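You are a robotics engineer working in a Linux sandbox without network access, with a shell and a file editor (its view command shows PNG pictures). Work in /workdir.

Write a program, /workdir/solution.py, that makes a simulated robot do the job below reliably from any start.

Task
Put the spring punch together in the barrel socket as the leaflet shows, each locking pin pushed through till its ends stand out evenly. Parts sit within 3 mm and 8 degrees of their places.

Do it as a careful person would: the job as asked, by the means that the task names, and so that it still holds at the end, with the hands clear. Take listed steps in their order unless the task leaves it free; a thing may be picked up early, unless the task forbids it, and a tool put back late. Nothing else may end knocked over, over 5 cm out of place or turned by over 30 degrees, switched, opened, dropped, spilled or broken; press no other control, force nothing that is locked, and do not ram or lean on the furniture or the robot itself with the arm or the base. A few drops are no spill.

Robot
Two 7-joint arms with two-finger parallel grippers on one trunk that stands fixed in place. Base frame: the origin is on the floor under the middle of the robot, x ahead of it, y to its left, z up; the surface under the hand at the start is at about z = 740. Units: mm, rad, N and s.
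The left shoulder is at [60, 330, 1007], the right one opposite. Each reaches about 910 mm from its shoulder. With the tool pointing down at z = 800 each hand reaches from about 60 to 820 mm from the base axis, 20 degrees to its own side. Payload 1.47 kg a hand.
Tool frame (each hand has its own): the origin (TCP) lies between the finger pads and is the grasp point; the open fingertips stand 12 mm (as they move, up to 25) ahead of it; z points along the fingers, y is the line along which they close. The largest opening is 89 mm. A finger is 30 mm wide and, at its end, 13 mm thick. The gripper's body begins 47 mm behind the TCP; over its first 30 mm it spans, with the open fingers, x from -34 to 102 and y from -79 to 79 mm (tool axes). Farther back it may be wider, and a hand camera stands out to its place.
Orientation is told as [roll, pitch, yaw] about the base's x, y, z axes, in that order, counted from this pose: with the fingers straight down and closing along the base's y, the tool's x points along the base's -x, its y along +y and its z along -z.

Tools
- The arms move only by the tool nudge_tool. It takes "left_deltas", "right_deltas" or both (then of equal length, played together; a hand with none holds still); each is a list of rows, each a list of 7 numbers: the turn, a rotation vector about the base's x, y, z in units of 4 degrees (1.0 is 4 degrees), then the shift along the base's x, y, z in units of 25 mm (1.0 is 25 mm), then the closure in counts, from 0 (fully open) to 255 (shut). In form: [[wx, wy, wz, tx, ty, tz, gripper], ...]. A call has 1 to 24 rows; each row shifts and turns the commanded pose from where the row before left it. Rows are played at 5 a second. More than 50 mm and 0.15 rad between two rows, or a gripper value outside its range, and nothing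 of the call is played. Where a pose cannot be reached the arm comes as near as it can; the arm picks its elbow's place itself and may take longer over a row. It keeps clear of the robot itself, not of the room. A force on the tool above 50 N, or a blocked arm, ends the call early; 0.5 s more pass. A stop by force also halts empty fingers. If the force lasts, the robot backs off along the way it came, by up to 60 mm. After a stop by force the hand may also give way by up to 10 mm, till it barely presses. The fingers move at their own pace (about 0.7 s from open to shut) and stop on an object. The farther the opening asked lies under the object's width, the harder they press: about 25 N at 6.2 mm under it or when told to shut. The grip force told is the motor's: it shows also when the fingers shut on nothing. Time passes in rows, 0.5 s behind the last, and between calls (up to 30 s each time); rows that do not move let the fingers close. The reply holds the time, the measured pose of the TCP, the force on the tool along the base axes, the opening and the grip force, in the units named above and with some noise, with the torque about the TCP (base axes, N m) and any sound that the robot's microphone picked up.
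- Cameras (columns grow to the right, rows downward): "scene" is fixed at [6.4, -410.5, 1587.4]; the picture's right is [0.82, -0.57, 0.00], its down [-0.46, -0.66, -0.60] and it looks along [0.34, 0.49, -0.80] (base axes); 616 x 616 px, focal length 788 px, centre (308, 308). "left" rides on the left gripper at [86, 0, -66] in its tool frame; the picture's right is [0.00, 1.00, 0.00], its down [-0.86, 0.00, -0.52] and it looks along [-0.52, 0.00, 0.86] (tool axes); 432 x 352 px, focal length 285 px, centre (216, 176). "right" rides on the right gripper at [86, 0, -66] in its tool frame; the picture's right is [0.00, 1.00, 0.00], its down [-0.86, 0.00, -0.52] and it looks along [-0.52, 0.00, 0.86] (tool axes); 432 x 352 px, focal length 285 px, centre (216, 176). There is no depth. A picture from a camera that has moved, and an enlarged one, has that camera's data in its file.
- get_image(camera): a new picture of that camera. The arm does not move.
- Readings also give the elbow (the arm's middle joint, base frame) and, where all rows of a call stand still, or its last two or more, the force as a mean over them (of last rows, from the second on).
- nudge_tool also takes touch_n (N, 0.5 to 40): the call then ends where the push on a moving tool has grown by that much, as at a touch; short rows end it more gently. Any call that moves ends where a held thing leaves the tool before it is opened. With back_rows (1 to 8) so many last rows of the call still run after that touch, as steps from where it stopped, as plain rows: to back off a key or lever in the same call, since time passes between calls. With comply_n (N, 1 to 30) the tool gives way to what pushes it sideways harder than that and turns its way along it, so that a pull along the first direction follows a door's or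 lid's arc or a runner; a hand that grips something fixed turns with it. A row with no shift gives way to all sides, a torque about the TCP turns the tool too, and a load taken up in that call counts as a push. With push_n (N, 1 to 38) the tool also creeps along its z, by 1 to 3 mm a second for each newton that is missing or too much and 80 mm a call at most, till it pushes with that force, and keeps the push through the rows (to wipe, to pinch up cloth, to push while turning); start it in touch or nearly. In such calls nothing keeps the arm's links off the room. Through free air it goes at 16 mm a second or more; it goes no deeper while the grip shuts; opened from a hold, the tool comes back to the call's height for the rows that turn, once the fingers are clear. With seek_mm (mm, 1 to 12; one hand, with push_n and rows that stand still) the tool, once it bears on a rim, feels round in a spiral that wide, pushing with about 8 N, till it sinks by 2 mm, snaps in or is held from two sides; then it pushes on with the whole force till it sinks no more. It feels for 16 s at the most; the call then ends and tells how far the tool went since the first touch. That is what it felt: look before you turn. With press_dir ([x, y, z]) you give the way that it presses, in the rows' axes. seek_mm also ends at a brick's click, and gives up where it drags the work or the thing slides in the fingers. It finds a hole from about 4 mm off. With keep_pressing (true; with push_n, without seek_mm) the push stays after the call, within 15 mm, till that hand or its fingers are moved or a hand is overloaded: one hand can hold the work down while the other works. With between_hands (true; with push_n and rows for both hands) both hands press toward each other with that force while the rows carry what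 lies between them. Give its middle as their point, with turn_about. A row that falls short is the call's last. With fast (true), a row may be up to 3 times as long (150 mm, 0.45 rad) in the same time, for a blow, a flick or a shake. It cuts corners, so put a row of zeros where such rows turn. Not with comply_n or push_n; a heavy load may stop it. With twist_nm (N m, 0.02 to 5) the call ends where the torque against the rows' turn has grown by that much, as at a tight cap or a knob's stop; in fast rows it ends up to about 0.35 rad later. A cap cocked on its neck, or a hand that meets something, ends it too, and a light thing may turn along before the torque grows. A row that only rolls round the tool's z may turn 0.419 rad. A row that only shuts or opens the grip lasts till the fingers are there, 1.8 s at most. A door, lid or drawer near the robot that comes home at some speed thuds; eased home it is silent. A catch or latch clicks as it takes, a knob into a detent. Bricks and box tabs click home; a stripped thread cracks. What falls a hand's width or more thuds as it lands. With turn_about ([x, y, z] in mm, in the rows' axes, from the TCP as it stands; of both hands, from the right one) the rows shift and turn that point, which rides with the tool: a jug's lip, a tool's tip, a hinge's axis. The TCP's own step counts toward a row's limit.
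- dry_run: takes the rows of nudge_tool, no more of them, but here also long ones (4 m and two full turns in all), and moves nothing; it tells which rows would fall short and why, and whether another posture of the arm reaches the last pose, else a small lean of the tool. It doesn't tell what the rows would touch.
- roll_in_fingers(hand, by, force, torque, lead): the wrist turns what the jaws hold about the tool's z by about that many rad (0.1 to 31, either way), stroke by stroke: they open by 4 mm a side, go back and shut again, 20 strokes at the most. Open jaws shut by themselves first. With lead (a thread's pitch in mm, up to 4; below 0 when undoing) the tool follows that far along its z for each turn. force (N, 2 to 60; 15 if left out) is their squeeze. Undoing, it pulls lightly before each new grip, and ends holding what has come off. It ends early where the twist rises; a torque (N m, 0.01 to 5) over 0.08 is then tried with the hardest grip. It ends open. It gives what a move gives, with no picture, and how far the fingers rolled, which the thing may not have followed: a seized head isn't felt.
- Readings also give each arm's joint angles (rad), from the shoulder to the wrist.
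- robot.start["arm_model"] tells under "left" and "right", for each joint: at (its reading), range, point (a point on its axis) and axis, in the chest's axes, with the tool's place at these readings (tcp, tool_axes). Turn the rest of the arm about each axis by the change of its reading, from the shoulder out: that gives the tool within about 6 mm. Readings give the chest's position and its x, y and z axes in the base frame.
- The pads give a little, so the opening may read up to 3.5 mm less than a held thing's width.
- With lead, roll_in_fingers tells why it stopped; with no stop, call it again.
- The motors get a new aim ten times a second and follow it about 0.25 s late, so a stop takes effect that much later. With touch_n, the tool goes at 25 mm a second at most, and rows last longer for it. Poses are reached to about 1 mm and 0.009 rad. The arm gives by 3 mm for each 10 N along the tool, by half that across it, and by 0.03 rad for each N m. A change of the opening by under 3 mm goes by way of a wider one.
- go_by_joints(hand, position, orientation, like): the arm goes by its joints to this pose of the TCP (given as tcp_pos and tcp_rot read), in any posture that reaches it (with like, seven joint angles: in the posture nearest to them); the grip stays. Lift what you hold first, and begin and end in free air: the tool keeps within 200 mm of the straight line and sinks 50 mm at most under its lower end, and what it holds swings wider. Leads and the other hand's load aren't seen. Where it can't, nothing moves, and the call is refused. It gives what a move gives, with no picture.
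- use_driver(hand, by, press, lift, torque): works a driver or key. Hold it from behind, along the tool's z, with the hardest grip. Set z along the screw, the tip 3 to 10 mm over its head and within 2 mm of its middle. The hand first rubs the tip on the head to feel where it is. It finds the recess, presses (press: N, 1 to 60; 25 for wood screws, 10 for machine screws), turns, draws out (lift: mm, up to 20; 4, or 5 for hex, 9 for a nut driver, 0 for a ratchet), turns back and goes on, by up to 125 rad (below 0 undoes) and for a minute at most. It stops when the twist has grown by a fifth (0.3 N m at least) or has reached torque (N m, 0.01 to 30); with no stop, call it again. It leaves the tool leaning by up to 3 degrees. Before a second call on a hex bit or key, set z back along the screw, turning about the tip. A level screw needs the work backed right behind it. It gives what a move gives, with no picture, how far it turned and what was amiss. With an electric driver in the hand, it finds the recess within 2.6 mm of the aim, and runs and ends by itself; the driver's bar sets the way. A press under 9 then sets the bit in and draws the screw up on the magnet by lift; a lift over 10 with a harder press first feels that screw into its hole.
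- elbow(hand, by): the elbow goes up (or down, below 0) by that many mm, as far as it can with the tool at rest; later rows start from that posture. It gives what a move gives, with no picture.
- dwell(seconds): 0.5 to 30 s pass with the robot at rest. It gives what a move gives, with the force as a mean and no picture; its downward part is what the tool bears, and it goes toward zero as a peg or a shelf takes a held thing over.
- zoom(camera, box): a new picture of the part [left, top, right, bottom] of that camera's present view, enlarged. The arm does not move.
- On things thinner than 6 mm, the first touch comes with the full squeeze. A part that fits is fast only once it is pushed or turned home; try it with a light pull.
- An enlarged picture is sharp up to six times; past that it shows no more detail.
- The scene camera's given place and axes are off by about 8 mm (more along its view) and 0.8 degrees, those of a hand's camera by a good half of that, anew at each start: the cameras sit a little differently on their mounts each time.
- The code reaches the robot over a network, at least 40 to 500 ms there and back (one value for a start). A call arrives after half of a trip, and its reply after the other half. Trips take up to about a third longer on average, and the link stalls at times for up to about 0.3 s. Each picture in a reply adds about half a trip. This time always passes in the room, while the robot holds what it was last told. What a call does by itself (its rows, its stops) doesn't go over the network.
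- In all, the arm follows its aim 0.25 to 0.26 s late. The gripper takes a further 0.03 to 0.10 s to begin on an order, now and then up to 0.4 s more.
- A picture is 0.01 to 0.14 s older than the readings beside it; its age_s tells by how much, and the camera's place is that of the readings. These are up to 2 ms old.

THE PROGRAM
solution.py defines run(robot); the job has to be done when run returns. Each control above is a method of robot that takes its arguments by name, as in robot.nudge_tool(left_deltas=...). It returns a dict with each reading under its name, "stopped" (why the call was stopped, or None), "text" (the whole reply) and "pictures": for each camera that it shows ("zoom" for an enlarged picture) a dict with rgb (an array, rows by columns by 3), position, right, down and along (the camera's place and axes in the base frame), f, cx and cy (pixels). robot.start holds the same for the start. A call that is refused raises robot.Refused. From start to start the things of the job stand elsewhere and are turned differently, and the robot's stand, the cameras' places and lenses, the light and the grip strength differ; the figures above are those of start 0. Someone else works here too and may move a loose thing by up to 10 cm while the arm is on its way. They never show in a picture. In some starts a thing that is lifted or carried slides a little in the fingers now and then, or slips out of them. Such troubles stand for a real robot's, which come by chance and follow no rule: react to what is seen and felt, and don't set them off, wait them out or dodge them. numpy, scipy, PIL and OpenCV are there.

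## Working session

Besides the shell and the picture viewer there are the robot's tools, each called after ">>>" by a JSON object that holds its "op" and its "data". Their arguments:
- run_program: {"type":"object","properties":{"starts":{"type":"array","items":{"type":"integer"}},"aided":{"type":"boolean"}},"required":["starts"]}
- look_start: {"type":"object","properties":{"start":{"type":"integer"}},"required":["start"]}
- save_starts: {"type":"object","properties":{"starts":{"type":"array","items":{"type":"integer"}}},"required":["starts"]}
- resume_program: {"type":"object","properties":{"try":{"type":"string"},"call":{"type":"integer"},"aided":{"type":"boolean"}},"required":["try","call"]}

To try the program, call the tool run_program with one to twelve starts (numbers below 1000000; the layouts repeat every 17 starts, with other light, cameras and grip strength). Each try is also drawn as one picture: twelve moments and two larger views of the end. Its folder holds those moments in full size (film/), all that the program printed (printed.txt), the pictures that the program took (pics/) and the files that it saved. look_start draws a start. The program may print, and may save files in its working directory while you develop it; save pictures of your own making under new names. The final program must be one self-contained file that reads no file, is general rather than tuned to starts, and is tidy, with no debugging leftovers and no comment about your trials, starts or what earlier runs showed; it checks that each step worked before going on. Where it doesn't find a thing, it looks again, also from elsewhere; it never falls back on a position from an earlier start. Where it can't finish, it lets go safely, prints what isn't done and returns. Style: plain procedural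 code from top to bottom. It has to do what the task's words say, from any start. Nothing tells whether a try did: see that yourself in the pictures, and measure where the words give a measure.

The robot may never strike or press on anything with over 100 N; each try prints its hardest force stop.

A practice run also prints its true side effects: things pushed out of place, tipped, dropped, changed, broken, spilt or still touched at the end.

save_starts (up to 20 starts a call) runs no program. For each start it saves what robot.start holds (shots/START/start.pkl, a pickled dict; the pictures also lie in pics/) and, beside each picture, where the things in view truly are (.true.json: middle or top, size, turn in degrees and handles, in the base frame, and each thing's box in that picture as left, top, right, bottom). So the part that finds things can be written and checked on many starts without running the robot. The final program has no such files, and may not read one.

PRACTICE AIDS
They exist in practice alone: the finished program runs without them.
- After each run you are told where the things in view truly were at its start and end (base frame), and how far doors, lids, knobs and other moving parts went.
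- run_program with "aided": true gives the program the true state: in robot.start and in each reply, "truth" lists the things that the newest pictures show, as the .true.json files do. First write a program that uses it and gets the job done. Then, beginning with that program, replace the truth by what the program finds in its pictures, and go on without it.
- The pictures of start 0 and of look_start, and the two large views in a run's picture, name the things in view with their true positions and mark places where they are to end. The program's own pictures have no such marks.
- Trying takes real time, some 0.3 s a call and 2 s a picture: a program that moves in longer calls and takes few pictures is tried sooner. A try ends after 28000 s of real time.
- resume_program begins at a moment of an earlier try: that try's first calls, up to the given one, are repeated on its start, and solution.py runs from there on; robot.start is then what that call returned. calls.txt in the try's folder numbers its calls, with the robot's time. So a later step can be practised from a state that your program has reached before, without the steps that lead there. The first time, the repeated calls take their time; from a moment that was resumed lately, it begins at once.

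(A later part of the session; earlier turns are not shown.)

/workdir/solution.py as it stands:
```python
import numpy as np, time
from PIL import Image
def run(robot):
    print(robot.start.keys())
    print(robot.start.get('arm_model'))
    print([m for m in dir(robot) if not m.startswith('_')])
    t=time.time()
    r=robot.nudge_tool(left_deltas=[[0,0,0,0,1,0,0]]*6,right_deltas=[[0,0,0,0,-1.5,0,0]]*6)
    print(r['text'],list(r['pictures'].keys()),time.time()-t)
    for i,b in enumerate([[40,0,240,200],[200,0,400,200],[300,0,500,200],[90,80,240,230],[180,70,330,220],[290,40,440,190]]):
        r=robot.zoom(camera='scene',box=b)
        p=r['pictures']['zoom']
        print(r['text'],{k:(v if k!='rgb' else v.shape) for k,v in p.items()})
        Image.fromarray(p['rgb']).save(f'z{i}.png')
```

```bash
cd /workdir; ls -R runs | head -60; head -c 5000 runs/002_start1/printed.txt; cat runs/002_start1/calls.txt
```

```text
runs:
002_start1

runs/002_start1:
calls.txt
film
film.png
pics
printed.txt
solution.py
z0.png
z1.png
z2.png
z3.png
z4.png
z5.png

runs/002_start1/film:
00_0s.png
01_0s.png
02_0s.png
03_6s.png
04_6s.png
05_6s.png
06_6s.png
07_6s.png
08_6s.png
09_6s.png
10_6s.png
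11_6s.png

runs/002_start1/pics:
000_left.json
000_left.png
000_right.json
000_right.png
000_scene.json
000_scene.png
002_zoom.json
002_zoom.png
003_zoom.json
003_zoom.png
004_zoom.json
004_zoom.png
005_zoom.json
005_zoom.png
006_zoom.json
006_zoom.png
007_zoom.json
007_zoom.png
dict_keys(['stopped', 'text', 'time_s', 'left_tcp_pos', 'left_tcp_rot', 'left_force', 'left_wrist_torque', 'left_grip_width', 'left_grip_force', 'left_joint angles', 'left_elbow', 'right_tcp_pos', 'right_tcp_rot', 'right_force', 'right_wrist_torque', 'right_grip_width', 'right_grip_force', 'right_joint angles', 'right_elbow', 'chest position', 'chest axes', 'truth', 'pictures', 'arm_model'])
{'left': {'at': [0.64856, -0.42324, -0.29374, 2.24781, -0.12374, 1.30289, -2.72935], 'range': [[-3.05433, 3.05433], [-2.02458, 2.05949], [-3.05433, 3.05433], [-0.05236, 3.15905], [-3.05433, 3.05433], [-1.65806, 3.10669], [-3.05433, 3.05433]], 'point': [[60.0, 330.0, 0.0], [60.0, 330.0, 0.0], [-35.9, 402.7, 267.1], [9.8, 387.1, 287.8], [334.9, 255.4, 271.3], [334.9, 255.4, 271.3], [404.5, 224.9, 174.3]], 'axis': [[0.0, 0.0, -1.0], [0.6041, 0.7969, 0.0], [0.3273, -0.2481, -0.9117], [0.3678, 0.9223, -0.1189], [-0.8835, 0.3865, 0.2648], [0.4008, 0.9162, 0.0], [0.0, -0.0001, 1.0]], 'slides': [False, False, False, False, False, False, False], 'tcp': [404.5, 224.9, 24.5], 'tool_axes': [[-1.0, 0.0001, 0.0], [0.0001, 1.0, 0.0001], [0.0, 0.0001, -1.0]]}, 'right': {'at': [1.04772, -0.52796, -0.39148, 2.0834, -0.19338, 1.55299, -2.43264], 'range': [[-3.05433, 3.05433], [-2.02458, 2.05949], [-3.05433, 3.05433], [-0.05236, 3.15905], [-3.05433, 3.05433], [-1.65806, 3.10669], [-3.05433, 3.05433]], 'point': [[60.0, -330.0, 0.0], [60.0, -330.0, 0.0], [-13.7, -457.9, 253.1], [24.6, -431.5, 277.6], [295.3, -219.1, 347.5], [295.3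, -219.1, 347.5], [353.0, -169.6, 250.5]], 'axis': [[0.0, 0.0, 1.0], [-0.8663, 0.4995, 0.0], [-0.2516, -0.4364, 0.8639], [-0.6361, 0.7473, 0.1922], [0.7591, 0.6508, -0.0179], [-0.6509, 0.7592, 0.0], [0.0, 0.0, -1.0]], 'slides': [False, False, False, False, False, False, False], 'tcp': [353.0, -169.6, 100.7], 'tool_axes': [[-1.0, 0.0002, 0.0], [0.0002, 1.0, 0.0], [0.0, 0.0, -1.0]]}}
['Refused', 'start']
time_s: 1.9
left_tcp_pos: [405.8, 376.0, 1033.1]
left_tcp_rot: [0.0, 0.0, 0.0]
left_force: [-0.5, 0.3, -0.5]
left_wrist_torque: [0.02, -0.03, 0.0]
left_grip_width: 88.8
left_grip_force: 0.1
left_joint angles: [0.518, -0.524, -0.522, 2.269, -0.255, 1.342, -3.026]
left_elbow: [-19.2, 405.3, 1282.3]
right_tcp_pos: [352.7, -395.8, 1106.8]
right_tcp_rot: [0.004, -0.001, 0.002]
right_force: [0.4, -0.2, -0.7]
right_wrist_torque: [-0.04, 0.01, -0.01]
right_grip_width: 88.6
right_grip_force: 0.0
right_joint angles: [0.855, -0.838, -0.632, 2.133, -0.457, 1.721, -2.817]
right_elbow: [-41.3, -489.1, 1234.2]
left joints allow a turn about the tool's z of: [1.047, -6.283]
right joints allow a turn about the tool's z of: [6.283, -1.222]
chest position: [0.4, 0.3, 1007.3]
chest axes: [[1.0, 0.0, 0.0], [0.0, 1.0, -0.0001], [0.0, 0.0001, 1.0]] [] 0.9708037376403809
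3.08 times; it has an f, cx and cy of its own {'position': array([  -5.7,  194.5, 1678. ]), 'right': array([-0.5264, -0.8502,  0.    ]), 'down': array([-0.7712,  0.4775, -0.421 ]), 'along': array([ 0.358 , -0.2216, -0.907 ]), 'f': 2606.4, 'cx': 825.4, 'cy': 948.6, 'age_s': 0.102, 'rgb': (616, 616, 3)}
3.08 times; it has an f, cx and cy of its own {'position': array([  -5.7,  194.5, 1678. ]), 'right': array([-0.5264, -0.8502,  0.    ]), 'down': array([-0.7712,  0.4775, -0.421 ]), 'along': array([ 0.358 , -0.2216, -0.907 ]), 'f': 2606.4, 'cx': 332.6, 'cy': 948.6, 'age_s': 0.072, 'rgb': (616, 616, 3)}
3.08 times; it has an f, cx and cy of its own {'position': array([  -5.7,  194.5, 1678. ]), 'right': array([-0.5264, -0.8502,  0.    ]), 'down': array([-0.7712,  0.4775, -0.421 ]), 'along': array([ 0.358 , -0.2216, -0.907 ]), 'f': 2606.4, 'cx': 24.6, 'cy': 948.6, 'age_s': 0.11, 'rgb': (616, 616, 3)}
4.11 times; it has an f, cx and cy of its own {'position': array([  -5.7,  194.5, 1678. ]), 'right': array([-0.5264, -0.8502,  0.    ]), 'down': array([-0.7712,  0.4775, -0.421 ]), 'along': array([ 0.358 , -0.2216, -0.907 ]), 'f': 3475.2, 'cx': 895.3, 'cy': 936.3, 'age_s': 0.073, 'rgb': (616, 616, 3)}
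4.11 times; it has an f, cx and cy of its own {'position': array([  -5.7,  194.5, 1678. ]), 'right': array([-0.5264, -0.8502,  0.    ]), 'down': array([-0.7712,  0.4775, -0.421 ]), 'along': array([ 0.358 , -0.2216, -0.907 ]), 'f': 3475.2, 'cx': 525.7, 'cy': 977.4, 'age_s': 0.051, 'rgb': (616, 616, 3)}
4.11 times; it has an f, cx and cy of its own {'position': array([  -5.7,  194.5, 1678. ]), 'right': array([-0.5264, -0.8502,  0.    ]), 'down': array([-0.7712,  0.4775, -0.421 ]), 'along': array([ 0.358 , -0.2216, -0.907 ]), 'f': 3475.2, 'cx': 73.9, 'cy': 1100.6, 'age_s': 0.078, 'rgb': (616, 616, 3)}
1 1.9 s nudge_tool
2 2.1 s zoom
3 2.8 s zoom
4 3.4 s zoom
5 4.1 s zoom
6 4.7 s zoom
7 5.3 s zoom
```

```bash
cd /workdir/runs/002_start1; python3 -c "
from PIL import Image
W=Image.new('RGB',(616*3,616*2))
for i in range(6):
    W.paste(Image.open(f'z{i}.png'),((i%3)*616,(i//3)*616))
W.save('/tmp/a.png')
"
```

```text
(no output)
```

View /tmp/a.png

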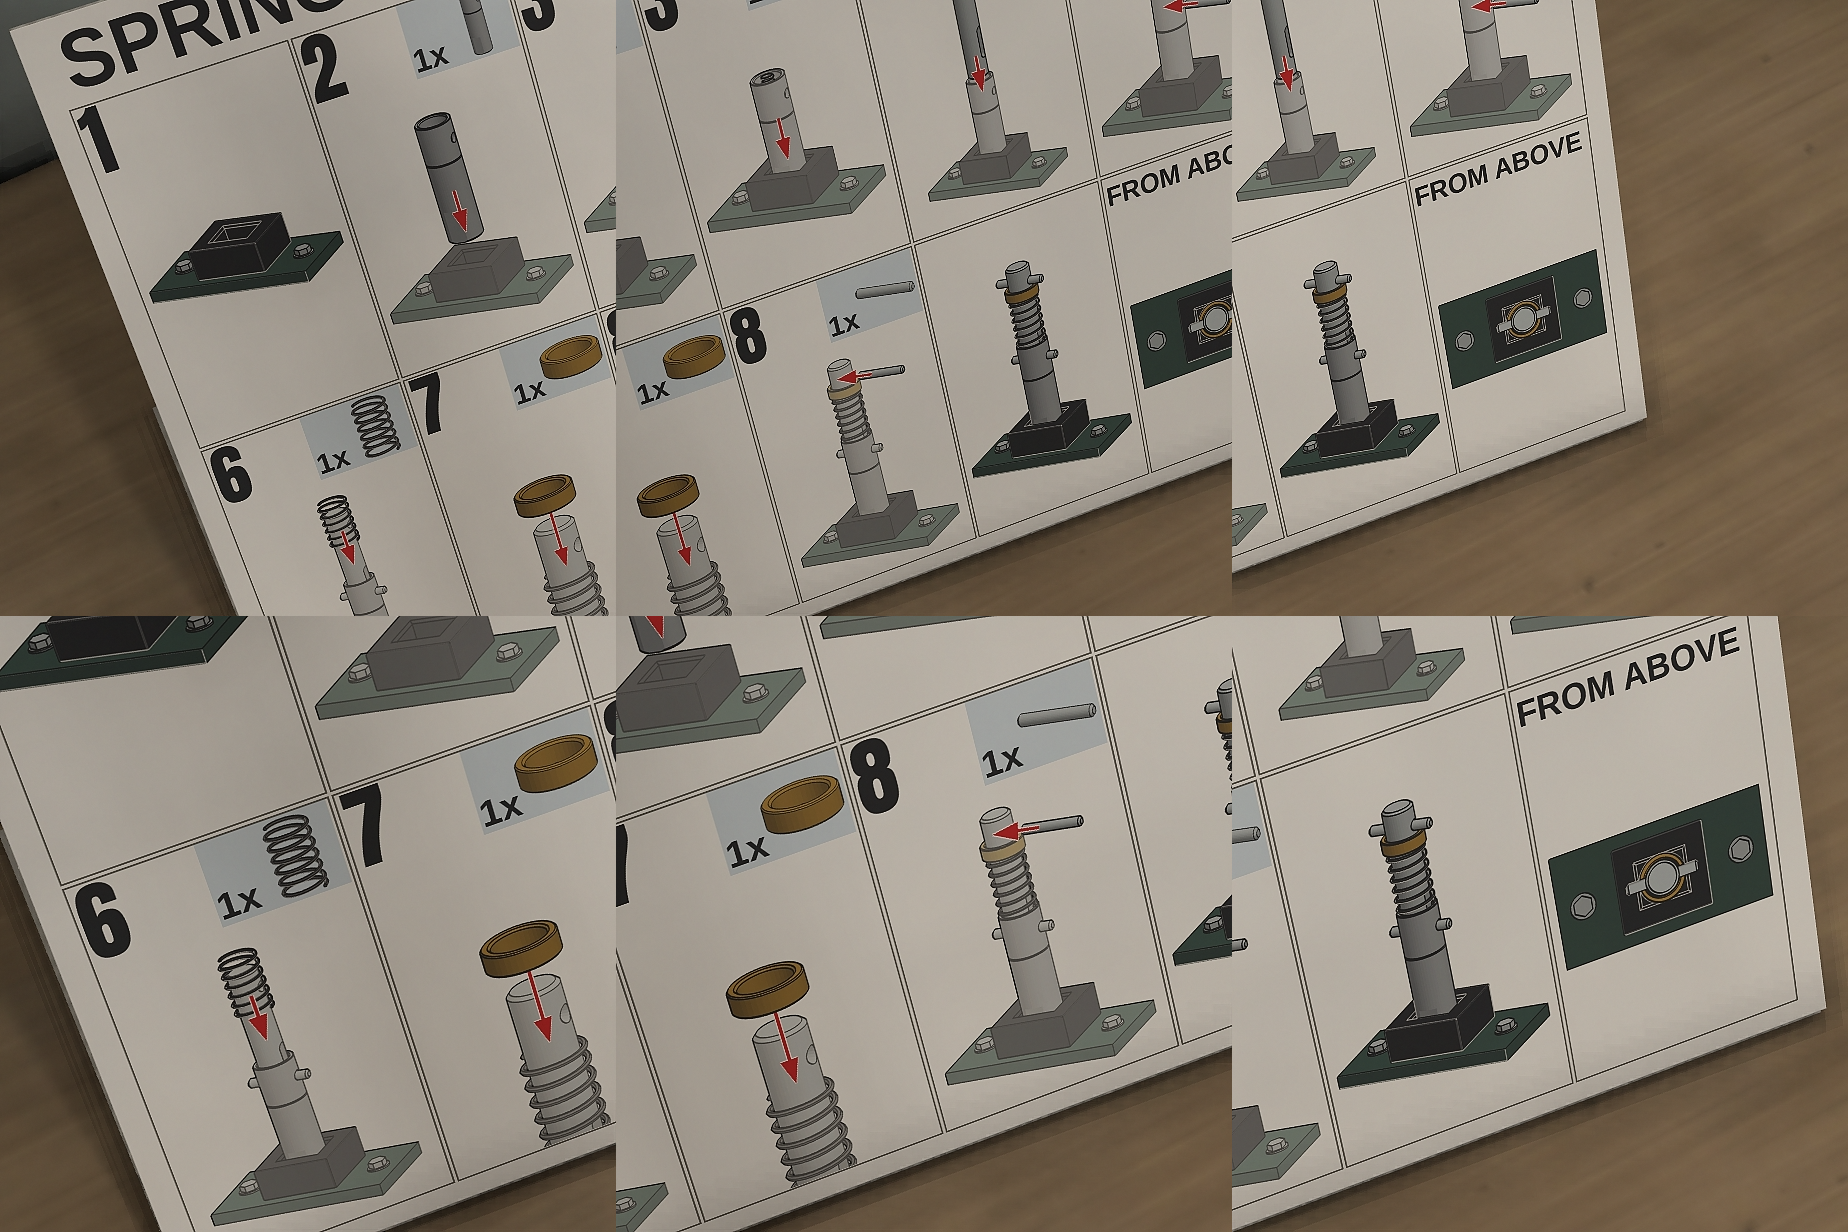

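>>> {"op": "look_start", "data": {"start": 2}}

```text
time_s: 0.0
left_tcp_pos: [381.9, 81.3, 1105.2]
left_tcp_rot: [0.0, 0.001, 0.0]
left_force: [-0.2, 0.2, 0.0]
left_wrist_torque: [0.02, 0.0, 0.01]
left_grip_width: 89.2
left_grip_force: 0.1
left_joint angles: [0.737, -0.237, -0.072, 1.894, -0.017, 1.484, -2.473]
left_elbow: [47.6, 346.6, 1304.8]
right_tcp_pos: [397.5, -235.9, 1068.6]
right_tcp_rot: [0.001, -0.002, -0.001]
right_force: [0.2, 0.0, -0.7]
right_wrist_torque: [0.04, -0.02, -0.03]
right_grip_width: 88.7
right_grip_force: 0.1
right_joint angles: [1.333, -0.681, -0.756, 2.145, -0.447, 1.532, -2.423]
right_elbow: [58.1, -486.9, 1257.7]
chest position: [0.3, 0.3, 1007.4]
chest axes: [[1.0, -0.0002, 0.0], [0.0002, 1.0, 0.0], [0.0, 0.0, 1.0]]
pictures: runs/003_start2/pics/000_scene.png, runs/003_start2/pics/000_right.png, runs/003_start2/pics/000_left.png
```

```bash
cd /workdir; for s in 2 6; do python3 -c "
import json
for x in json.load(open('shots/$s/pics/000_scene.true.json'))['things']: print(x)
"; done; python3 - <<'EOF'
import json,glob
names=set()
for f in glob.glob('shots/*/pics/*.true.json'):
    for x in json.load(open(f))['things']:
        names.add((x['name'],tuple(x['size']),x['tilt'],tuple(sorted(x.keys()))))
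for n in sorted(names): print(n)
EOF
```

```text
{'name': 'drilled barrel', 'centre': [216.0, -134.0, 753.0], 'size': [25.0, 25.0, 85.0], 'yaw': -91.0, 'tilt': 90, 'foot_top_z': [740.0, 766.0], 'box': [343, 407, 406, 468]}
{'name': 'return spring', 'centre': [386.0, 91.0, 768.0], 'size': [10.0, 10.0, 48.0], 'yaw': -127.0, 'tilt': 0, 'foot_top_z': [744.0, 792.0], 'box': [124, 420, 137, 446]}
{'name': 'pointed plunger', 'centre': [351.0, 45.0, 816.0], 'size': [18.0, 18.0, 140.0], 'yaw': -127.0, 'tilt': 0, 'foot_top_z': [746.0, 886.0], 'box': [161, 359, 188, 428]}
{'name': 'locking pin', 'centre': [477.0, -115.0, 743.0], 'size': [40.0, 6.0, 6.0], 'yaw': 112.0, 'tilt': 11, 'foot_top_z': [739.0, 746.0], 'box': [223, 319, 242, 339]}
{'name': 'outer spring', 'centre': [426.0, -90.0, 759.0], 'size': [24.0, 24.0, 38.0], 'yaw': -4.0, 'tilt': 0, 'foot_top_z': [740.0, 778.0], 'box': [229, 334, 249, 366]}
{'name': 'brass collar', 'centre': [481.0, -128.0, 747.0], 'size': [26.0, 26.0, 8.0], 'yaw': 143.0, 'tilt': 15, 'foot_top_z': [738.0, 756.0], 'box': [229, 314, 248, 329]}
{'name': 'locking pin', 'centre': [262.0, 38.0, 743.0], 'size': [40.0, 6.0, 6.0], 'yaw': -5.0, 'tilt': 0, 'foot_top_z': [740.0, 746.0], 'box': [222, 481, 243, 509]}
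{'name': 'pin rest', 'centre': [327.0, -260.0, 752.0], 'size': [64.0, 84.0, 24.0], 'yaw': -90.0, 'tilt': 0, 'foot_top_z': [740.0, 764.0], 'box': [347, 312, 425, 372]}
{'name': 'plunger stand', 'centre': [387.0, 92.0, 765.0], 'size': [176.0, 64.0, 50.0], 'yaw': -127.0, 'tilt': 0, 'foot_top_z': [740.0, 790.0], 'box': [49, 400, 209, 475]}
{'name': 'leaflet', 'centre': [633.0, -68.0, 873.0], 'size': [420.0, 193.0, 265.0], 'yaw': -84.0, 'tilt': 0, 'foot_top_z': [740.0, 1005.0], 'box': [0, 56, 293, 400]}
{'name': 'drilled barrel', 'centre': [288.0, 93.0, 782.0], 'size': [25.0, 25.0, 85.0], 'yaw': 26.0, 'tilt': 0, 'foot_top_z': [740.0, 825.0], 'box': [265, 320, 285, 382]}
{'name': 'return spring', 'centre': [354.0, 214.0, 768.0], 'size': [10.0, 10.0, 48.0], 'yaw': -99.0, 'tilt': 0, 'foot_top_z': [744.0, 792.0]}
{'name': 'pointed plunger', 'centre': [346.0, 157.0, 816.0], 'size': [18.0, 18.0, 140.0], 'yaw': -99.0, 'tilt': 0, 'foot_top_z': [746.0, 886.0], 'box': [299, 256, 313, 321]}
{'name': 'locking pin', 'centre': [306.0, 25.0, 751.0], 'size': [40.0, 6.0, 6.0], 'yaw': -19.0, 'tilt': 56, 'foot_top_z': [747.0, 755.0], 'box': [283, 395, 292, 400]}
{'name': 'outer spring', 'centre': [429.0, 160.0, 759.0], 'size': [24.0, 24.0, 38.0], 'yaw': -172.0, 'tilt': 0, 'foot_top_z': [740.0, 778.0], 'box': [351, 315, 368, 343]}
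{'name': 'brass collar', 'centre': [226.0, -63.0, 744.0], 'size': [26.0, 26.0, 8.0], 'yaw': -71.0, 'tilt': 0, 'foot_top_z': [740.0, 748.0], 'box': [238, 447, 260, 467]}
{'name': 'locking pin', 'centre': [396.0, -78.0, 743.0], 'size': [40.0, 6.0, 6.0], 'yaw': 44.0, 'tilt': 0, 'foot_top_z': [740.0, 746.0], 'box': [380, 434, 398, 455]}
{'name': 'leaflet', 'centre': [558.0, -109.0, 873.0], 'size': [420.0, 193.0, 265.0], 'yaw': -86.0, 'tilt': 0, 'foot_top_z': [740.0, 1005.0], 'box': [384, 176, 616, 604]}
{'name': 'pin rest', 'centre': [327.0, -160.0, 752.0], 'size': [64.0, 84.0, 24.0], 'yaw': -90.0, 'tilt': 0, 'foot_top_z': [740.0, 764.0], 'box': [310, 473, 399, 533]}
{'name': 'plunger stand', 'centre': [354.0, 216.0, 765.0], 'size': [176.0, 64.0, 50.0], 'yaw': -99.0, 'tilt': 0, 'foot_top_z': [740.0, 790.0], 'box': [280, 288, 330, 358]}
('brass collar', (26.0, 26.0, 8.0), 0, ('box', 'centre', 'foot_top_z', 'name', 'size', 'tilt', 'yaw'))
('brass collar', (26.0, 26.0, 8.0), 0, ('centre', 'foot_top_z', 'name', 'size', 'tilt', 'yaw'))
('brass collar', (26.0, 26.0, 8.0), 15, ('box', 'centre', 'foot_top_z', 'name', 'size', 'tilt', 'yaw'))
('drilled barrel', (25.0, 25.0, 85.0), 0, ('box', 'centre', 'foot_top_z', 'name', 'size', 'tilt', 'yaw'))
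('drilled barrel', (25.0, 25.0, 85.0), 0, ('centre', 'foot_top_z', 'name', 'size', 'tilt', 'yaw'))
('drilled barrel', (25.0, 25.0, 85.0), 90, ('box', 'centre', 'foot_top_z', 'name', 'size', 'tilt', 'yaw'))
('drilled barrel', (25.0, 25.0, 85.0), 90, ('centre', 'foot_top_z', 'name', 'size', 'tilt', 'yaw'))
('leaflet', (420.0, 193.0, 265.0), 0, ('box', 'centre', 'foot_top_z', 'name', 'size', 'tilt', 'yaw'))
('locking pin', (40.0, 6.0, 6.0), 0, ('box', 'centre', 'foot_top_z', 'name', 'size', 'tilt', 'yaw'))
('locking pin', (40.0, 6.0, 6.0), 0, ('centre', 'foot_top_z', 'name', 'size', 'tilt', 'yaw'))
('locking pin', (40.0, 6.0, 6.0), 11, ('box', 'centre', 'foot_top_z', 'name', 'size', 'tilt', 'yaw'))
('locking pin', (40.0, 6.0, 6.0), 56, ('box', 'centre', 'foot_top_z', 'name', 'size', 'tilt', 'yaw'))
('locking pin', (40.0, 6.0, 6.0), 56, ('centre', 'foot_top_z', 'name', 'size', 'tilt', 'yaw'))
('locking pin', (40.0, 6.0, 6.0), 124, ('box', 'centre', 'foot_top_z', 'name', 'size', 'tilt', 'yaw'))
('locking pin', (40.0, 6.0, 6.0), 124, ('centre', 'foot_top_z', 'name', 'size', 'tilt', 'yaw'))
('outer spring', (24.0, 24.0, 38.0), 0, ('box', 'centre', 'foot_top_z', 'name', 'size', 'tilt', 'yaw'))
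('outer spring', (24.0, 24.0, 38.0), 0, ('centre', 'foot_top_z', 'name', 'size', 'tilt', 'yaw'))
('pin rest', (64.0, 84.0, 24.0), 0, ('box', 'centre', 'foot_top_z', 'name', 'size', 'tilt', 'yaw'))
('pin rest', (64.0, 84.0, 24.0), 0, ('centre', 'foot_top_z', 'name', 'size', 'tilt', 'yaw'))
('plunger stand', (176.0, 64.0, 50.0), 0, ('box', 'centre', 'foot_top_z', 'name', 'size', 'tilt', 'yaw'))
('plunger stand', (176.0, 64.0, 50.0), 0, ('centre', 'foot_top_z', 'name', 'size', 'tilt', 'yaw'))
('pointed plunger', (18.0, 18.0, 140.0), 0, ('box', 'centre', 'foot_top_z', 'name', 'size', 'tilt', 'yaw'))
('pointed plunger', (18.0, 18.0, 140.0), 0, ('centre', 'foot_top_z', 'name', 'size', 'tilt', 'yaw'))
('return spring', (10.0, 10.0, 48.0), 0, ('box', 'centre', 'foot_top_z', 'name', 'size', 'tilt', 'yaw'))
('return spring', (10.0, 10.0, 48.0), 0, ('centre', 'foot_top_z', 'name', 'size', 'tilt', 'yaw'))
('scrap tray', (140.0, 90.0, 28.0), 0, ('box', 'centre', 'foot_top_z', 'name', 'size', 'tilt', 'yaw'))
('scrap tray', (140.0, 90.0, 28.0), 0, ('centre', 'foot_top_z', 'name', 'size', 'tilt', 'yaw'))
```

View /workdir/runs/003_start2/pics/000_scene.png

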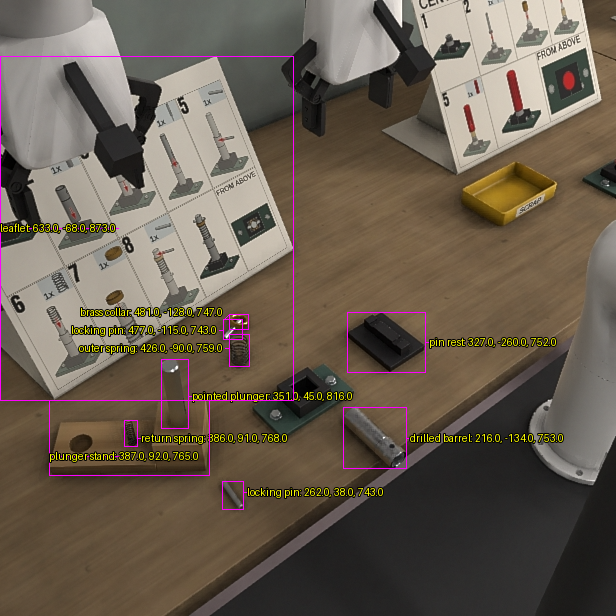

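```bash
cd /workdir; python3 - <<'EOF'
import json,glob
for s in range(17):
    for x in json.load(open(f'shots/{s}/pics/000_scene.true.json'))['things']:
        if x['tilt']!=0: print(s,x)
EOF
```

```text
2 {'name': 'drilled barrel', 'centre': [216.0, -134.0, 753.0], 'size': [25.0, 25.0, 85.0], 'yaw': -91.0, 'tilt': 90, 'foot_top_z': [740.0, 766.0], 'box': [343, 407, 406, 468]}
2 {'name': 'locking pin', 'centre': [477.0, -115.0, 743.0], 'size': [40.0, 6.0, 6.0], 'yaw': 112.0, 'tilt': 11, 'foot_top_z': [739.0, 746.0], 'box': [223, 319, 242, 339]}
2 {'name': 'brass collar', 'centre': [481.0, -128.0, 747.0], 'size': [26.0, 26.0, 8.0], 'yaw': 143.0, 'tilt': 15, 'foot_top_z': [738.0, 756.0], 'box': [229, 314, 248, 329]}
4 {'name': 'locking pin', 'centre': [224.0, -162.0, 743.0], 'size': [40.0, 6.0, 6.0], 'yaw': 151.0, 'tilt': 124, 'foot_top_z': [739.0, 747.0], 'box': [392, 354, 402, 372]}
6 {'name': 'locking pin', 'centre': [306.0, 25.0, 751.0], 'size': [40.0, 6.0, 6.0], 'yaw': -19.0, 'tilt': 56, 'foot_top_z': [747.0, 755.0], 'box': [283, 395, 292, 400]}
```

>>> {"op": "save_starts", "data": {"starts": [17,19,23,34,36,40,53,57,70,74,18,20,21,22,24,25,26,27,28,31]}}

```text
shots/17: start.pkl, pics/000_scene.true.json, pics/000_right.true.json, pics/000_left.true.json
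shots/19: start.pkl, pics/000_scene.true.json, pics/000_right.true.json, pics/000_left.true.json
shots/23: start.pkl, pics/000_scene.true.json, pics/000_right.true.json, pics/000_left.true.json
shots/34: start.pkl, pics/000_scene.true.json, pics/000_right.true.json, pics/000_left.true.json
shots/36: start.pkl, pics/000_scene.true.json, pics/000_right.true.json, pics/000_left.true.json
shots/40: start.pkl, pics/000_scene.true.json, pics/000_right.true.json, pics/000_left.true.json
shots/53: start.pkl, pics/000_scene.true.json, pics/000_right.true.json, pics/000_left.true.json
shots/57: start.pkl, pics/000_scene.true.json, pics/000_right.true.json, pics/000_left.true.json
shots/70: start.pkl, pics/000_scene.true.json, pics/000_right.true.json, pics/000_left.true.json
shots/74: start.pkl, pics/000_scene.true.json, pics/000_right.true.json, pics/000_left.true.json
shots/18: start.pkl, pics/000_scene.true.json, pics/000_right.true.json, pics/000_left.true.json
shots/20: start.pkl, pics/000_scene.true.json, pics/000_right.true.json, pics/000_left.true.json
shots/21: start.pkl, pics/000_scene.true.json, pics/000_right.true.json, pics/000_left.true.json
shots/22: start.pkl, pics/000_scene.true.json, pics/000_right.true.json, pics/000_left.true.json
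shots/24: start.pkl, pics/000_scene.true.json, pics/000_right.true.json, pics/000_left.true.json
shots/25: start.pkl, pics/000_scene.true.json, pics/000_right.true.json, pics/000_left.true.json
shots/26: start.pkl, pics/000_scene.true.json, pics/000_right.true.json, pics/000_left.true.json
shots/27: start.pkl, pics/000_scene.true.json, pics/000_right.true.json, pics/000_left.true.json
shots/28: start.pkl, pics/000_scene.true.json, pics/000_right.true.json, pics/000_left.true.json
shots/31: start.pkl, pics/000_scene.true.json, pics/000_right.true.json, pics/000_left.true.json
```

```bash
cd /workdir; python3 - <<'EOF'
import pickle,json,os
ss=sorted([int(x) for x in os.listdir('shots')],key=lambda s:(s%17,s))
for s in ss:
    d=pickle.load(open(f'shots/{s}/start.pkl','rb'))
    t=json.load(open(f'shots/{s}/pics/000_scene.true.json'))
    if s%17 in (0,1,2,4,6,14):
      print(s,s%17,d['left_tcp_pos'],d['right_tcp_pos'],d['pictures']['scene']['position'],d['pictures']['scene']['f'],d['pictures']['left']['f'])
      print('   ','; '.join(f"{x['name'].split()[-1] if 'spring' not in x['name'] else x['name'][:3]+'spr'} {x['centre'][0]:.0f},{x['centre'][1]:.0f},{x['centre'][2]:.0f} y{x['yaw']:.0f}"+(f" t{x['tilt']}" if x['tilt'] else '') for x in sorted(t['things'],key=lambda x:x['name'])))
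EOF
```

```text
0 0 [439.8, 148.9, 1044.7] [410.7, -211.8, 1022.6] [   6.4 -410.5 1587.4] 787.5 285.1
    collar 254,58,744 y-128; barrel 449,73,782 y-78; leaflet 653,-10,873 y-99; pin 241,-180,743 y-90; pin 238,-117,743 y158; outspr 423,-129,759 y65; rest 327,-160,752 y-90; stand 374,164,765 y-88; plunger 375,104,816 y-88; retspr 374,162,768 y-88; tray 442,-550,754 y-90
17 0 [362.6, 152.5, 1085.7] [402.1, -230.5, 1086.8] [ 297.2  671.1 1344.5] 617.1 285.1
    collar 254,58,744 y-128; barrel 449,73,782 y-78; leaflet 653,-10,873 y-99; pin 241,-180,743 y-90; pin 238,-117,743 y158; outspr 423,-129,759 y65; rest 327,-160,752 y-90; stand 374,164,765 y-88; plunger 375,104,816 y-88; retspr 374,162,768 y-88
34 0 [414.9, 203.5, 1022.8] [413.7, -206.0, 1027.1] [-132.4 -423.3 1471.8] 780.3 285.1
    collar 254,58,744 y-128; barrel 449,73,782 y-78; leaflet 653,-10,873 y-99; pin 241,-180,743 y-90; pin 238,-117,743 y158; outspr 423,-129,759 y65; rest 327,-160,752 y-90; stand 374,164,765 y-88; plunger 375,104,816 y-88; retspr 374,162,768 y-88; tray 442,-550,754 y-90
1 1 [404.4, 225.0, 1031.9] [352.4, -169.2, 1106.8] [  -5.7  194.5 1678. ] 846.2 285.1
    collar 320,-193,744 y68; barrel 412,240,782 y-179; leaflet 615,-118,873 y-98; pin 385,-199,743 y111; pin 249,-62,743 y-32; outspr 346,-37,759 y70; rest 327,-260,752 y-90; stand 282,104,765 y-69; plunger 304,48,816 y-69; retspr 283,102,768 y-69
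18 1 [432.5, 165.6, 1072.0] [581.6, -279.8, 998.6] [  -1.6  685.  1327.5] 846.2 285.1
    collar 320,-193,744 y68; barrel 412,240,782 y-179; leaflet 615,-118,873 y-98; pin 385,-199,743 y111; pin 249,-62,743 y-32; outspr 346,-37,759 y70; rest 327,-260,752 y-90; stand 282,104,765 y-69; plunger 304,48,816 y-69; retspr 283,102,768 y-69
2 2 [381.9, 81.3, 1105.2] [397.5, -235.9, 1068.6] [-164.7  277.8 1473.4] 764.4 285.1
    collar 481,-128,747 y143 t15; barrel 216,-134,753 y-91 t90; leaflet 633,-68,873 y-84; pin 477,-115,743 y112 t11; pin 262,38,743 y-5; outspr 426,-90,759 y-4; rest 327,-260,752 y-90; stand 387,92,765 y-127; plunger 351,45,816 y-127; retspr 386,91,768 y-127
19 2 [453.6, 92.9, 1048.9] [397.9, -236.0, 1053.2] [ 148.8  -67.8 1703.2] 688.3 285.1
    collar 481,-128,747 y143 t15; barrel 216,-134,753 y-91 t90; leaflet 633,-68,873 y-84; pin 477,-115,743 y112 t11; pin 262,38,743 y-5; outspr 426,-90,759 y-4; rest 327,-260,752 y-90; stand 387,92,765 y-127; plunger 351,45,816 y-127; retspr 386,91,768 y-127
36 2 [385.1, 73.3, 1087.0] [417.4, -201.9, 1079.7] [ 234.6 -747.9 1316.4] 647.5 285.1
    collar 481,-128,747 y143 t15; barrel 216,-134,753 y-91 t90; leaflet 633,-68,873 y-84; pin 477,-115,743 y112 t11; pin 262,38,743 y-5; outspr 426,-90,759 y-4; rest 327,-260,752 y-90; stand 387,92,765 y-127; plunger 351,45,816 y-127; retspr 386,91,768 y-127
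53 2 [443.5, 129.2, 1046.7] [403.3, -227.8, 1054.0] [ -41.9  316.9 1556.5] 780.7 285.1
    collar 481,-128,747 y143 t15; barrel 216,-134,753 y-91 t90; leaflet 633,-68,873 y-84; pin 477,-115,743 y112 t11; pin 262,38,743 y-5; outspr 426,-90,759 y-4; rest 327,-260,752 y-90; stand 387,92,765 y-127; plunger 351,45,816 y-127; retspr 386,91,768 y-127
70 2 [451.8, 102.8, 1055.1] [395.6, -296.8, 1107.8] [  17.4  264.1 1559.4] 731.3 285.1
    collar 481,-128,747 y143 t15; barrel 216,-134,753 y-91 t90; leaflet 633,-68,873 y-84; pin 477,-115,743 y112 t11; pin 262,38,743 y-5; outspr 426,-90,759 y-4; rest 327,-260,752 y-90; stand 387,92,765 y-127; plunger 351,45,816 y-127; retspr 386,91,768 y-127
4 4 [392.6, 243.7, 1083.6] [450.0, -107.2, 1031.2] [-152.6  374.1 1559.3] 581.0 285.1
    collar 229,-135,744 y99; barrel 247,-54,782 y-76; leaflet 506,-61,873 y-89; pin 280,-280,743 y-154; pin 224,-162,743 y151 t124; outspr 461,262,759 y112; rest 327,-160,752 y-90; stand 280,149,765 y-80; plunger 290,90,816 y-80; retspr 280,147,768 y-80
21 4 [450.6, 285.7, 1036.2] [435.2, -158.2, 1017.2] [ -86.4  384.3 1587.7] 559.8 285.1
    collar 229,-135,744 y99; barrel 247,-54,782 y-76; leaflet 506,-61,873 y-89; pin 280,-280,743 y-154; pin 224,-162,743 y151 t124; outspr 461,262,759 y112; rest 327,-160,752 y-90; stand 280,149,765 y-80; plunger 290,90,816 y-80; retspr 280,147,768 y-80
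6 6 [405.0, 224.5, 1085.8] [379.1, -99.8, 1064.6] [ 150.4 -696.8 1338.2] 712.3 285.1
    collar 226,-63,744 y-71; barrel 288,93,782 y26; leaflet 558,-109,873 y-86; pin 306,25,751 y-19 t56; pin 396,-78,743 y44; outspr 429,160,759 y-172; rest 327,-160,752 y-90; stand 354,216,765 y-99; plunger 346,157,816 y-99; retspr 354,214,768 y-99
23 6 [407.7, 219.7, 1094.2] [439.2, -144.6, 1045.7] [-183.7  363.5 1472.8] 807.5 285.1
    collar 226,-63,744 y-71; barrel 288,93,782 y26; leaflet 558,-109,873 y-86; pin 306,25,751 y-19 t56; pin 396,-78,743 y44; outspr 429,160,759 y-172; rest 327,-160,752 y-90; stand 354,216,765 y-99; plunger 346,157,816 y-99; retspr 354,214,768 y-99
40 6 [402.7, 228.7, 1092.3] [457.9, -68.5, 1030.5] [-118.4  283.9 1570.2] 846.2 285.1
    collar 226,-63,744 y-71; barrel 288,93,782 y26; leaflet 558,-109,873 y-86; pin 306,25,751 y-19 t56; pin 396,-78,743 y44; outspr 429,160,759 y-172; rest 327,-160,752 y-90; stand 354,216,765 y-99; plunger 346,157,816 y-99; retspr 354,214,768 y-99
57 6 [370.4, 277.6, 1079.9] [439.9, -145.2, 1000.4] [-529.   652.8 2123.1] 846.2 285.1
    collar 226,-63,744 y-71; barrel 288,93,782 y26; leaflet 558,-109,873 y-86; pin 306,25,751 y-19 t56; pin 396,-78,743 y44; outspr 429,160,759 y-172; rest 327,-160,752 y-90; stand 354,216,765 y-99; plunger 346,157,816 y-99; retspr 354,214,768 y-99
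74 6 [465.2, 345.1, 1018.6] [449.4, -113.6, 1028.1] [ -17.5 -632.5 1355.1] 846.2 285.1
    collar 226,-63,744 y-71; barrel 288,93,782 y26; leaflet 558,-109,873 y-86; pin 306,25,751 y-19 t56; pin 396,-78,743 y44; outspr 429,160,759 y-172; rest 327,-160,752 y-90; stand 354,216,765 y-99; plunger 346,157,816 y-99; retspr 354,214,768 y-99
14 14 [430.0, 172.7, 1035.5] [431.2, -164.7, 1042.9] [ 457.2  685.5 1339.7] 563.4 285.1
    collar 620,4,744 y35; barrel 498,96,782 y28; pin 549,165,743 y-139; pin 683,-79,743 y-5; outspr 495,44,759 y-85; rest 577,-110,752 y-90; stand 673,179,765 y-108; plunger 654,122,816 y-108; retspr 672,177,768 y-108
31 14 [354.3, 166.3, 1107.4] [450.4, -106.6, 1036.1] [ 225.3  527.  1449.6] 683.1 285.1
    collar 620,4,744 y35; barrel 498,96,782 y28; pin 549,165,743 y-139; pin 683,-79,743 y-5; outspr 495,44,759 y-85; rest 577,-110,752 y-90; stand 673,179,765 y-108; plunger 654,122,816 y-108; retspr 672,177,768 y-108
```

```bash
mkdir -p /workdir/dev && cd /workdir/dev && cat > base.py <<'EOF'
import numpy as np, time, pickle
from PIL import Image
from scipy.spatial.transform import Rotation as Rot
R0=np.diag([-1.,1,-1])
S={}
def rpy(r): return Rot.from_euler('xyz',r).as_matrix()@R0
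def rz(a): return Rot.from_rotvec([0,0,a]).as_matrix()
def ry(a): return Rot.from_rotvec([0,a,0]).as_matrix()
def rx(a): return Rot.from_rotvec([a,0,0]).as_matrix()
def init(robot):
    S['robot']=robot; S['r']=robot.start; S['g']={'left':0,'right':0}
def upd(r):
    S['r']=r; return r
def pose(h):
    r=S['r']; return np.array(r[h+'_tcp_pos'],float), rpy(r[h+'_tcp_rot'])
def move(h,p=None,R=None,g=None,step=40,turn=0.14,settle=0,**kw):
    p0,Ra=pose(h)
    p=p0 if p is None else np.array(p,float); R=Ra if R is None else R
    if g is not None: S['g'][h]=g
    w=Rot.from_matrix(R@Ra.T).as_rotvec(); d=p-p0
    n=max(1,int(np.ceil(max(np.linalg.norm(d)/step,np.linalg.norm(w)/turn))))
    rows=[list(w/n/np.radians(4))+list(d/n/25)+[S['g'][h]]]*n+[[0]*6+[S['g'][h]]]*settle
    for i in range(0,len(rows),24):
        r=upd(S['robot'].nudge_tool(**{h+'_deltas':rows[i:i+24]},**kw))
        if r['stopped']: print('STOP',r['stopped']); break
    return r
def err(h,p,R):
    a,b=pose(h); return np.round(a-p,2),np.round(Rot.from_matrix(b@R.T).as_rotvec(),4)
def shot(cam,name,box=None):
    if box is None:
        r=S['robot'].get_image(camera=cam); p=r['pictures'][cam]
    else:
        r=S['robot'].zoom(camera=cam,box=[int(x) for x in box]); p=r['pictures']['zoom']
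    p=dict(p); p['reading']={k:v for k,v in S['r'].items() if k not in('pictures',)}
    p['own']={k:v for k,v in r.items() if k not in('pictures',)}
    pickle.dump(p,open(name+'.pkl','wb')); Image.fromarray(p['rgb']).save(name+'.png')
    return p
CAM_P=np.array([86.,0,-66]); A=np.arctan2(.5173,.8558)
CAM_R=np.array([[0,1,0],[-np.cos(A),0,-np.sin(A)],[-np.sin(A),0,np.cos(A)]])
def aim(target,R,dist):
    """TCP position so that the camera looks at target from dist"""
    return np.array(target,float)-R@CAM_R[2]*dist-R@CAM_P
def zbox(k,c=(216,176)): return [c[0]-216/k,c[1]-176/k,c[0]+216/k,c[1]+176/k]
EOF
cat > e1.py <<'EOF'
def run(robot):
    init(robot)
    D=np.radians
    def view(h,t,R,dist,name,k=2):
        p=aim(t,R,dist)
        p0,_=pose(h)
        r=move(h,p,R,settle=2)
        print(name,np.round(p),err(h,p,R),r[h+'_joint angles'])
        shot(h,name,zbox(k))
    view('right',[327,-160,755],R0,220,'rest0',2.5)
    view('right',[327,-160,755],rz(D(70))@R0,220,'rest1',2.5)
    view('right',[327,-160,755],rz(D(70))@ry(D(-25))@R0,220,'rest2',2.5)
    move('right',[350,-250,950],R0)
    view('right',[240,-150,743],ry(D(31))@R0,240,'pins',2.5)
    move('right',[350,-300,1000],R0)
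    view('left',[327,-10,760],R0,260,'sock0',2.5)
    view('left',[327,-10,760],ry(D(31))@R0,280,'sock1',2.5)
    move('left',[300,150,1000],R0)
    view('left',[375,104,840],ry(D(-25))@R0,240,'plung0',2.5)
    move('left',[300,200,1000],R0)
    view('left',[375,104,840],rz(D(-80))@ry(D(-25))@R0,240,'plung1',2.5)
    view('left',[374,162,770],rz(D(-80))@ry(D(-15))@R0,260,'ret',2.5)
    move('left',[400,200,1000],R0)
    view('left',[449,73,800],R0,280,'bar0',3)
    view('left',[449,73,800],rz(D(-80))@ry(D(-15))@R0,300,'bar1',3)
    view('left',[449,73,800],ry(D(31))@R0,280,'bar2',5)
    print(S['r']['text'])
EOF
cat base.py e1.py > ../solution.py
cat > /workdir/dev/mont.py <<'EOF'
import sys
from PIL import Image, ImageDraw
out=sys.argv[1]; cols=int(sys.argv[2]); sc=float(sys.argv[3]); fs=sys.argv[4:]
ims=[Image.open(f).convert('RGB') for f in fs]
ims=[i.resize((int(i.width*sc),int(i.height*sc)),Image.LANCZOS) for i in ims]
w=max(i.width for i in ims); h=max(i.height for i in ims)
W=Image.new('RGB',(w*cols,h*((len(ims)+cols-1)//cols)))
for k,(i,f) in enumerate(zip(ims,fs)):
    ImageDraw.Draw(i).text((3,3),f.split('/')[-1],fill=(255,255,0))
    W.paste(i,((k%cols)*w,(k//cols)*h))
W.save(out); print(W.size)
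EOF
```

```text
(no output)
```

>>> {"op": "run_program", "data": {"starts": [0], "aided": true}}

```text
start 0: the program ran to its end; ended at 49 s after 29 calls; force stops 0; side effects: none; picture: runs/005_start0/film.png
truly, at the start (base frame, mm): drilled barrel middle [449.0, 73.0, 782.0], turned -78.0 degrees; return spring middle [374.0, 162.0, 768.0], turned -88.0 degrees; pointed plunger middle [375.0, 104.0, 816.0], turned -88.0 degrees; locking pin middle [241.0, -180.0, 743.0], turned -90.0 degrees; outer spring middle [423.0, -129.0, 759.0], turned 65.0 degrees; brass collar middle [254.0, 58.0, 744.0], turned -128.0 degrees; locking pin middle [238.0, -117.0, 743.0], turned 158.0 degrees; pin rest middle [327.0, -160.0, 752.0], turned -90.0 degrees; plunger stand middle [374.0, 164.0, 765.0], turned -88.0 degrees; leaflet middle [653.0, -10.0, 873.0], turned -99.0 degrees; scrap tray middle [442.0, -550.0, 754.0], turned -90.0 degrees
truly, at the end (base frame, mm): drilled barrel middle [449.0, 73.0, 782.0], turned -78.0 degrees; return spring middle [374.0, 162.0, 768.0], turned -88.0 degrees; pointed plunger middle [375.0, 104.0, 816.0], turned -88.0 degrees; locking pin middle [241.0, -180.0, 743.0], turned -90.0 degrees; outer spring middle [423.0, -129.0, 759.0], turned 65.0 degrees; brass collar middle [254.0, 58.0, 744.0], turned -128.0 degrees; locking pin middle [238.0, -117.0, 743.0], turned 158.0 degrees; leaflet middle [653.0, -10.0, 873.0], turned -99.0 degrees; plunger stand middle [374.0, 164.0, 765.0], turned -88.0 degrees; pin rest middle [327.0, -160.0, 752.0], turned -90.0 degrees; scrap tray middle [442.0, -550.0, 754.0], turned -90.0 degrees
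38]), array([ 0.001, -0.001, -0.001])) [1.347, -0.637, -0.744, 2.751, -0.517, 0.956, -2.115]
rest1 [ 317. -186.  877.] (array([-0.49, -0.87, -0.08]), array([-0.0015,  0.0016,  0.0003])) [1.717, -1.122, -1.115, 2.684, -0.974, 1.356, -3.065]
rest2 [ 301. -232.  854.] (array([ 6.09, 19.54,  8.73]), array([-0.1714,  0.0593, -0.0007])) [1.604, -2.018, -1.215, 2.871, -1.379, 1.841, -3.067]
pins [ 279. -150.  882.] (array([-0.19,  0.1 ,  1.57]), array([-0.006 , -0.0021,  0.0066])) [2.096, -1.251, -1.367, 2.374, -0.681, 1.611, -1.815]
sock0 [279. -10. 917.] (array([-4.9 ,  1.6 , -0.31]), array([ 0.   ,  0.   , -0.001])) [0.904, -0.164, 0.099, 2.37, 0.019, 0.935, -2.152]
sock1 [366. -10. 939.] (array([ 5.52, -1.6 ,  0.07]), array([ 0.0026, -0.001 ,  0.0055])) [0.712, 0.339, -0.058, 1.693, 0.339, 1.557, -2.566]
plung0 [282. 104. 950.] (array([3.39, 0.5 , 0.29]), array([0.0018, 0.0033, 0.0028])) [0.695, -0.752, 0.284, 2.806, -0.211, 0.817, -2.084]
plung1 [359. 196. 950.] (array([-3.27, -2.17,  5.19]), array([0.0312, 0.0255, 0.1205])) [1.916, -2.016, -0.911, 2.609, -1.241, 1.878, -3.061]
ret [359. 248. 909.] (array([ -3.73, -52.43,  45.78]), array([-0.1324, -0.0072,  0.1257])) [1.913, -2.011, -0.916, 2.606, -1.237, 1.881, -3.061]
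bar0 [390.  73. 974.] (array([ 1.74, -4.1 , -1.22]), array([ 0.001, -0.003, -0.004])) [2.37, -1.121, -1.178, 2.11, -0.99, 1.642, -1.693]
bar1 [429. 187. 966.] (array([-2.62, -4.23,  1.57]), array([0.0126, 0.0158, 0.095 ])) [2.365, -2.023, -0.757, 2.281, -1.426, 2.218, -3.067]
bar2 [488.  73. 979.] (array([-0.68,  0.4 ,  0.67]), array([0.0043, 0.006 , 0.0024])) [2.882, -1.424, -1.194, 1.187, -1.007, 2.231, -1.888]
time_s: 47.9
left_tcp_pos: [487.3, 73.4, 979.8]
left_tcp_rot: [0.005, 0.547, 0.005]
left_force: [-0.6, -0.1, 0.3]
left_mean force: [-0.13, 0.12, -0.07]
left_wrist_torque: [0.04, 0.03, 0.03]
left_grip_width: 89.1
left_grip_force: 0.1
left_joint angles: [2.882, -1.424, -1.194, 1.187, -1.007, 2.231, -1.888]
left_elbow: [350.9, 359.7, 1068.6]
right_tcp_pos: [350.6, -301.2, 999.0]
right_tcp_rot: [0.005, 0.0, -0.007]
right_force: [-0.9, -0.3, 0.4]
right_mean force: [0.29, -0.02, -0.03]
right_wrist_torque: [-0.01, 0.03, 0.01]
right_grip_width: 88.8
right_grip_force: 0.0
right_joint angles: [1.606, -1.393, -0.834, 2.414, -0.873, 1.876, -2.075]
right_elbow: [109.9, -612.1, 1093.4]
left joints allow a turn about the tool's z of: [1.222, -5.411]
chest position: [0.1, -0.7, 1007.3]
chest axes: [[1.0, 0.0, 0.0], [0.0, 1.0, 0.0], [0.0, 0.0, 1.0]]
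```

```bash
cd /workdir/runs/005_start0; python3 ../../dev/mont.py /tmp/a.png 4 1.0 rest0.png rest1.png rest2.png pins.png sock0.png sock1.png plung0.png plung1.png ret.png bar0.png bar1.png bar2.png; head -3 printed.txt
```

```text
(1728, 1056)
rest0 [ 299. -160.  877.] (array([ 1.21,  0.7 , -0.38]), array([ 0.001, -0.001, -0.001])) [1.347, -0.637, -0.744, 2.751, -0.517, 0.956, -2.115]
rest1 [ 317. -186.  877.] (array([-0.49, -0.87, -0.08]), array([-0.0015,  0.0016,  0.0003])) [1.717, -1.122, -1.115, 2.684, -0.974, 1.356, -3.065]
rest2 [ 301. -232.  854.] (array([ 6.09, 19.54,  8.73]), array([-0.1714,  0.0593, -0.0007])) [1.604, -2.018, -1.215, 2.871, -1.379, 1.841, -3.067]
```

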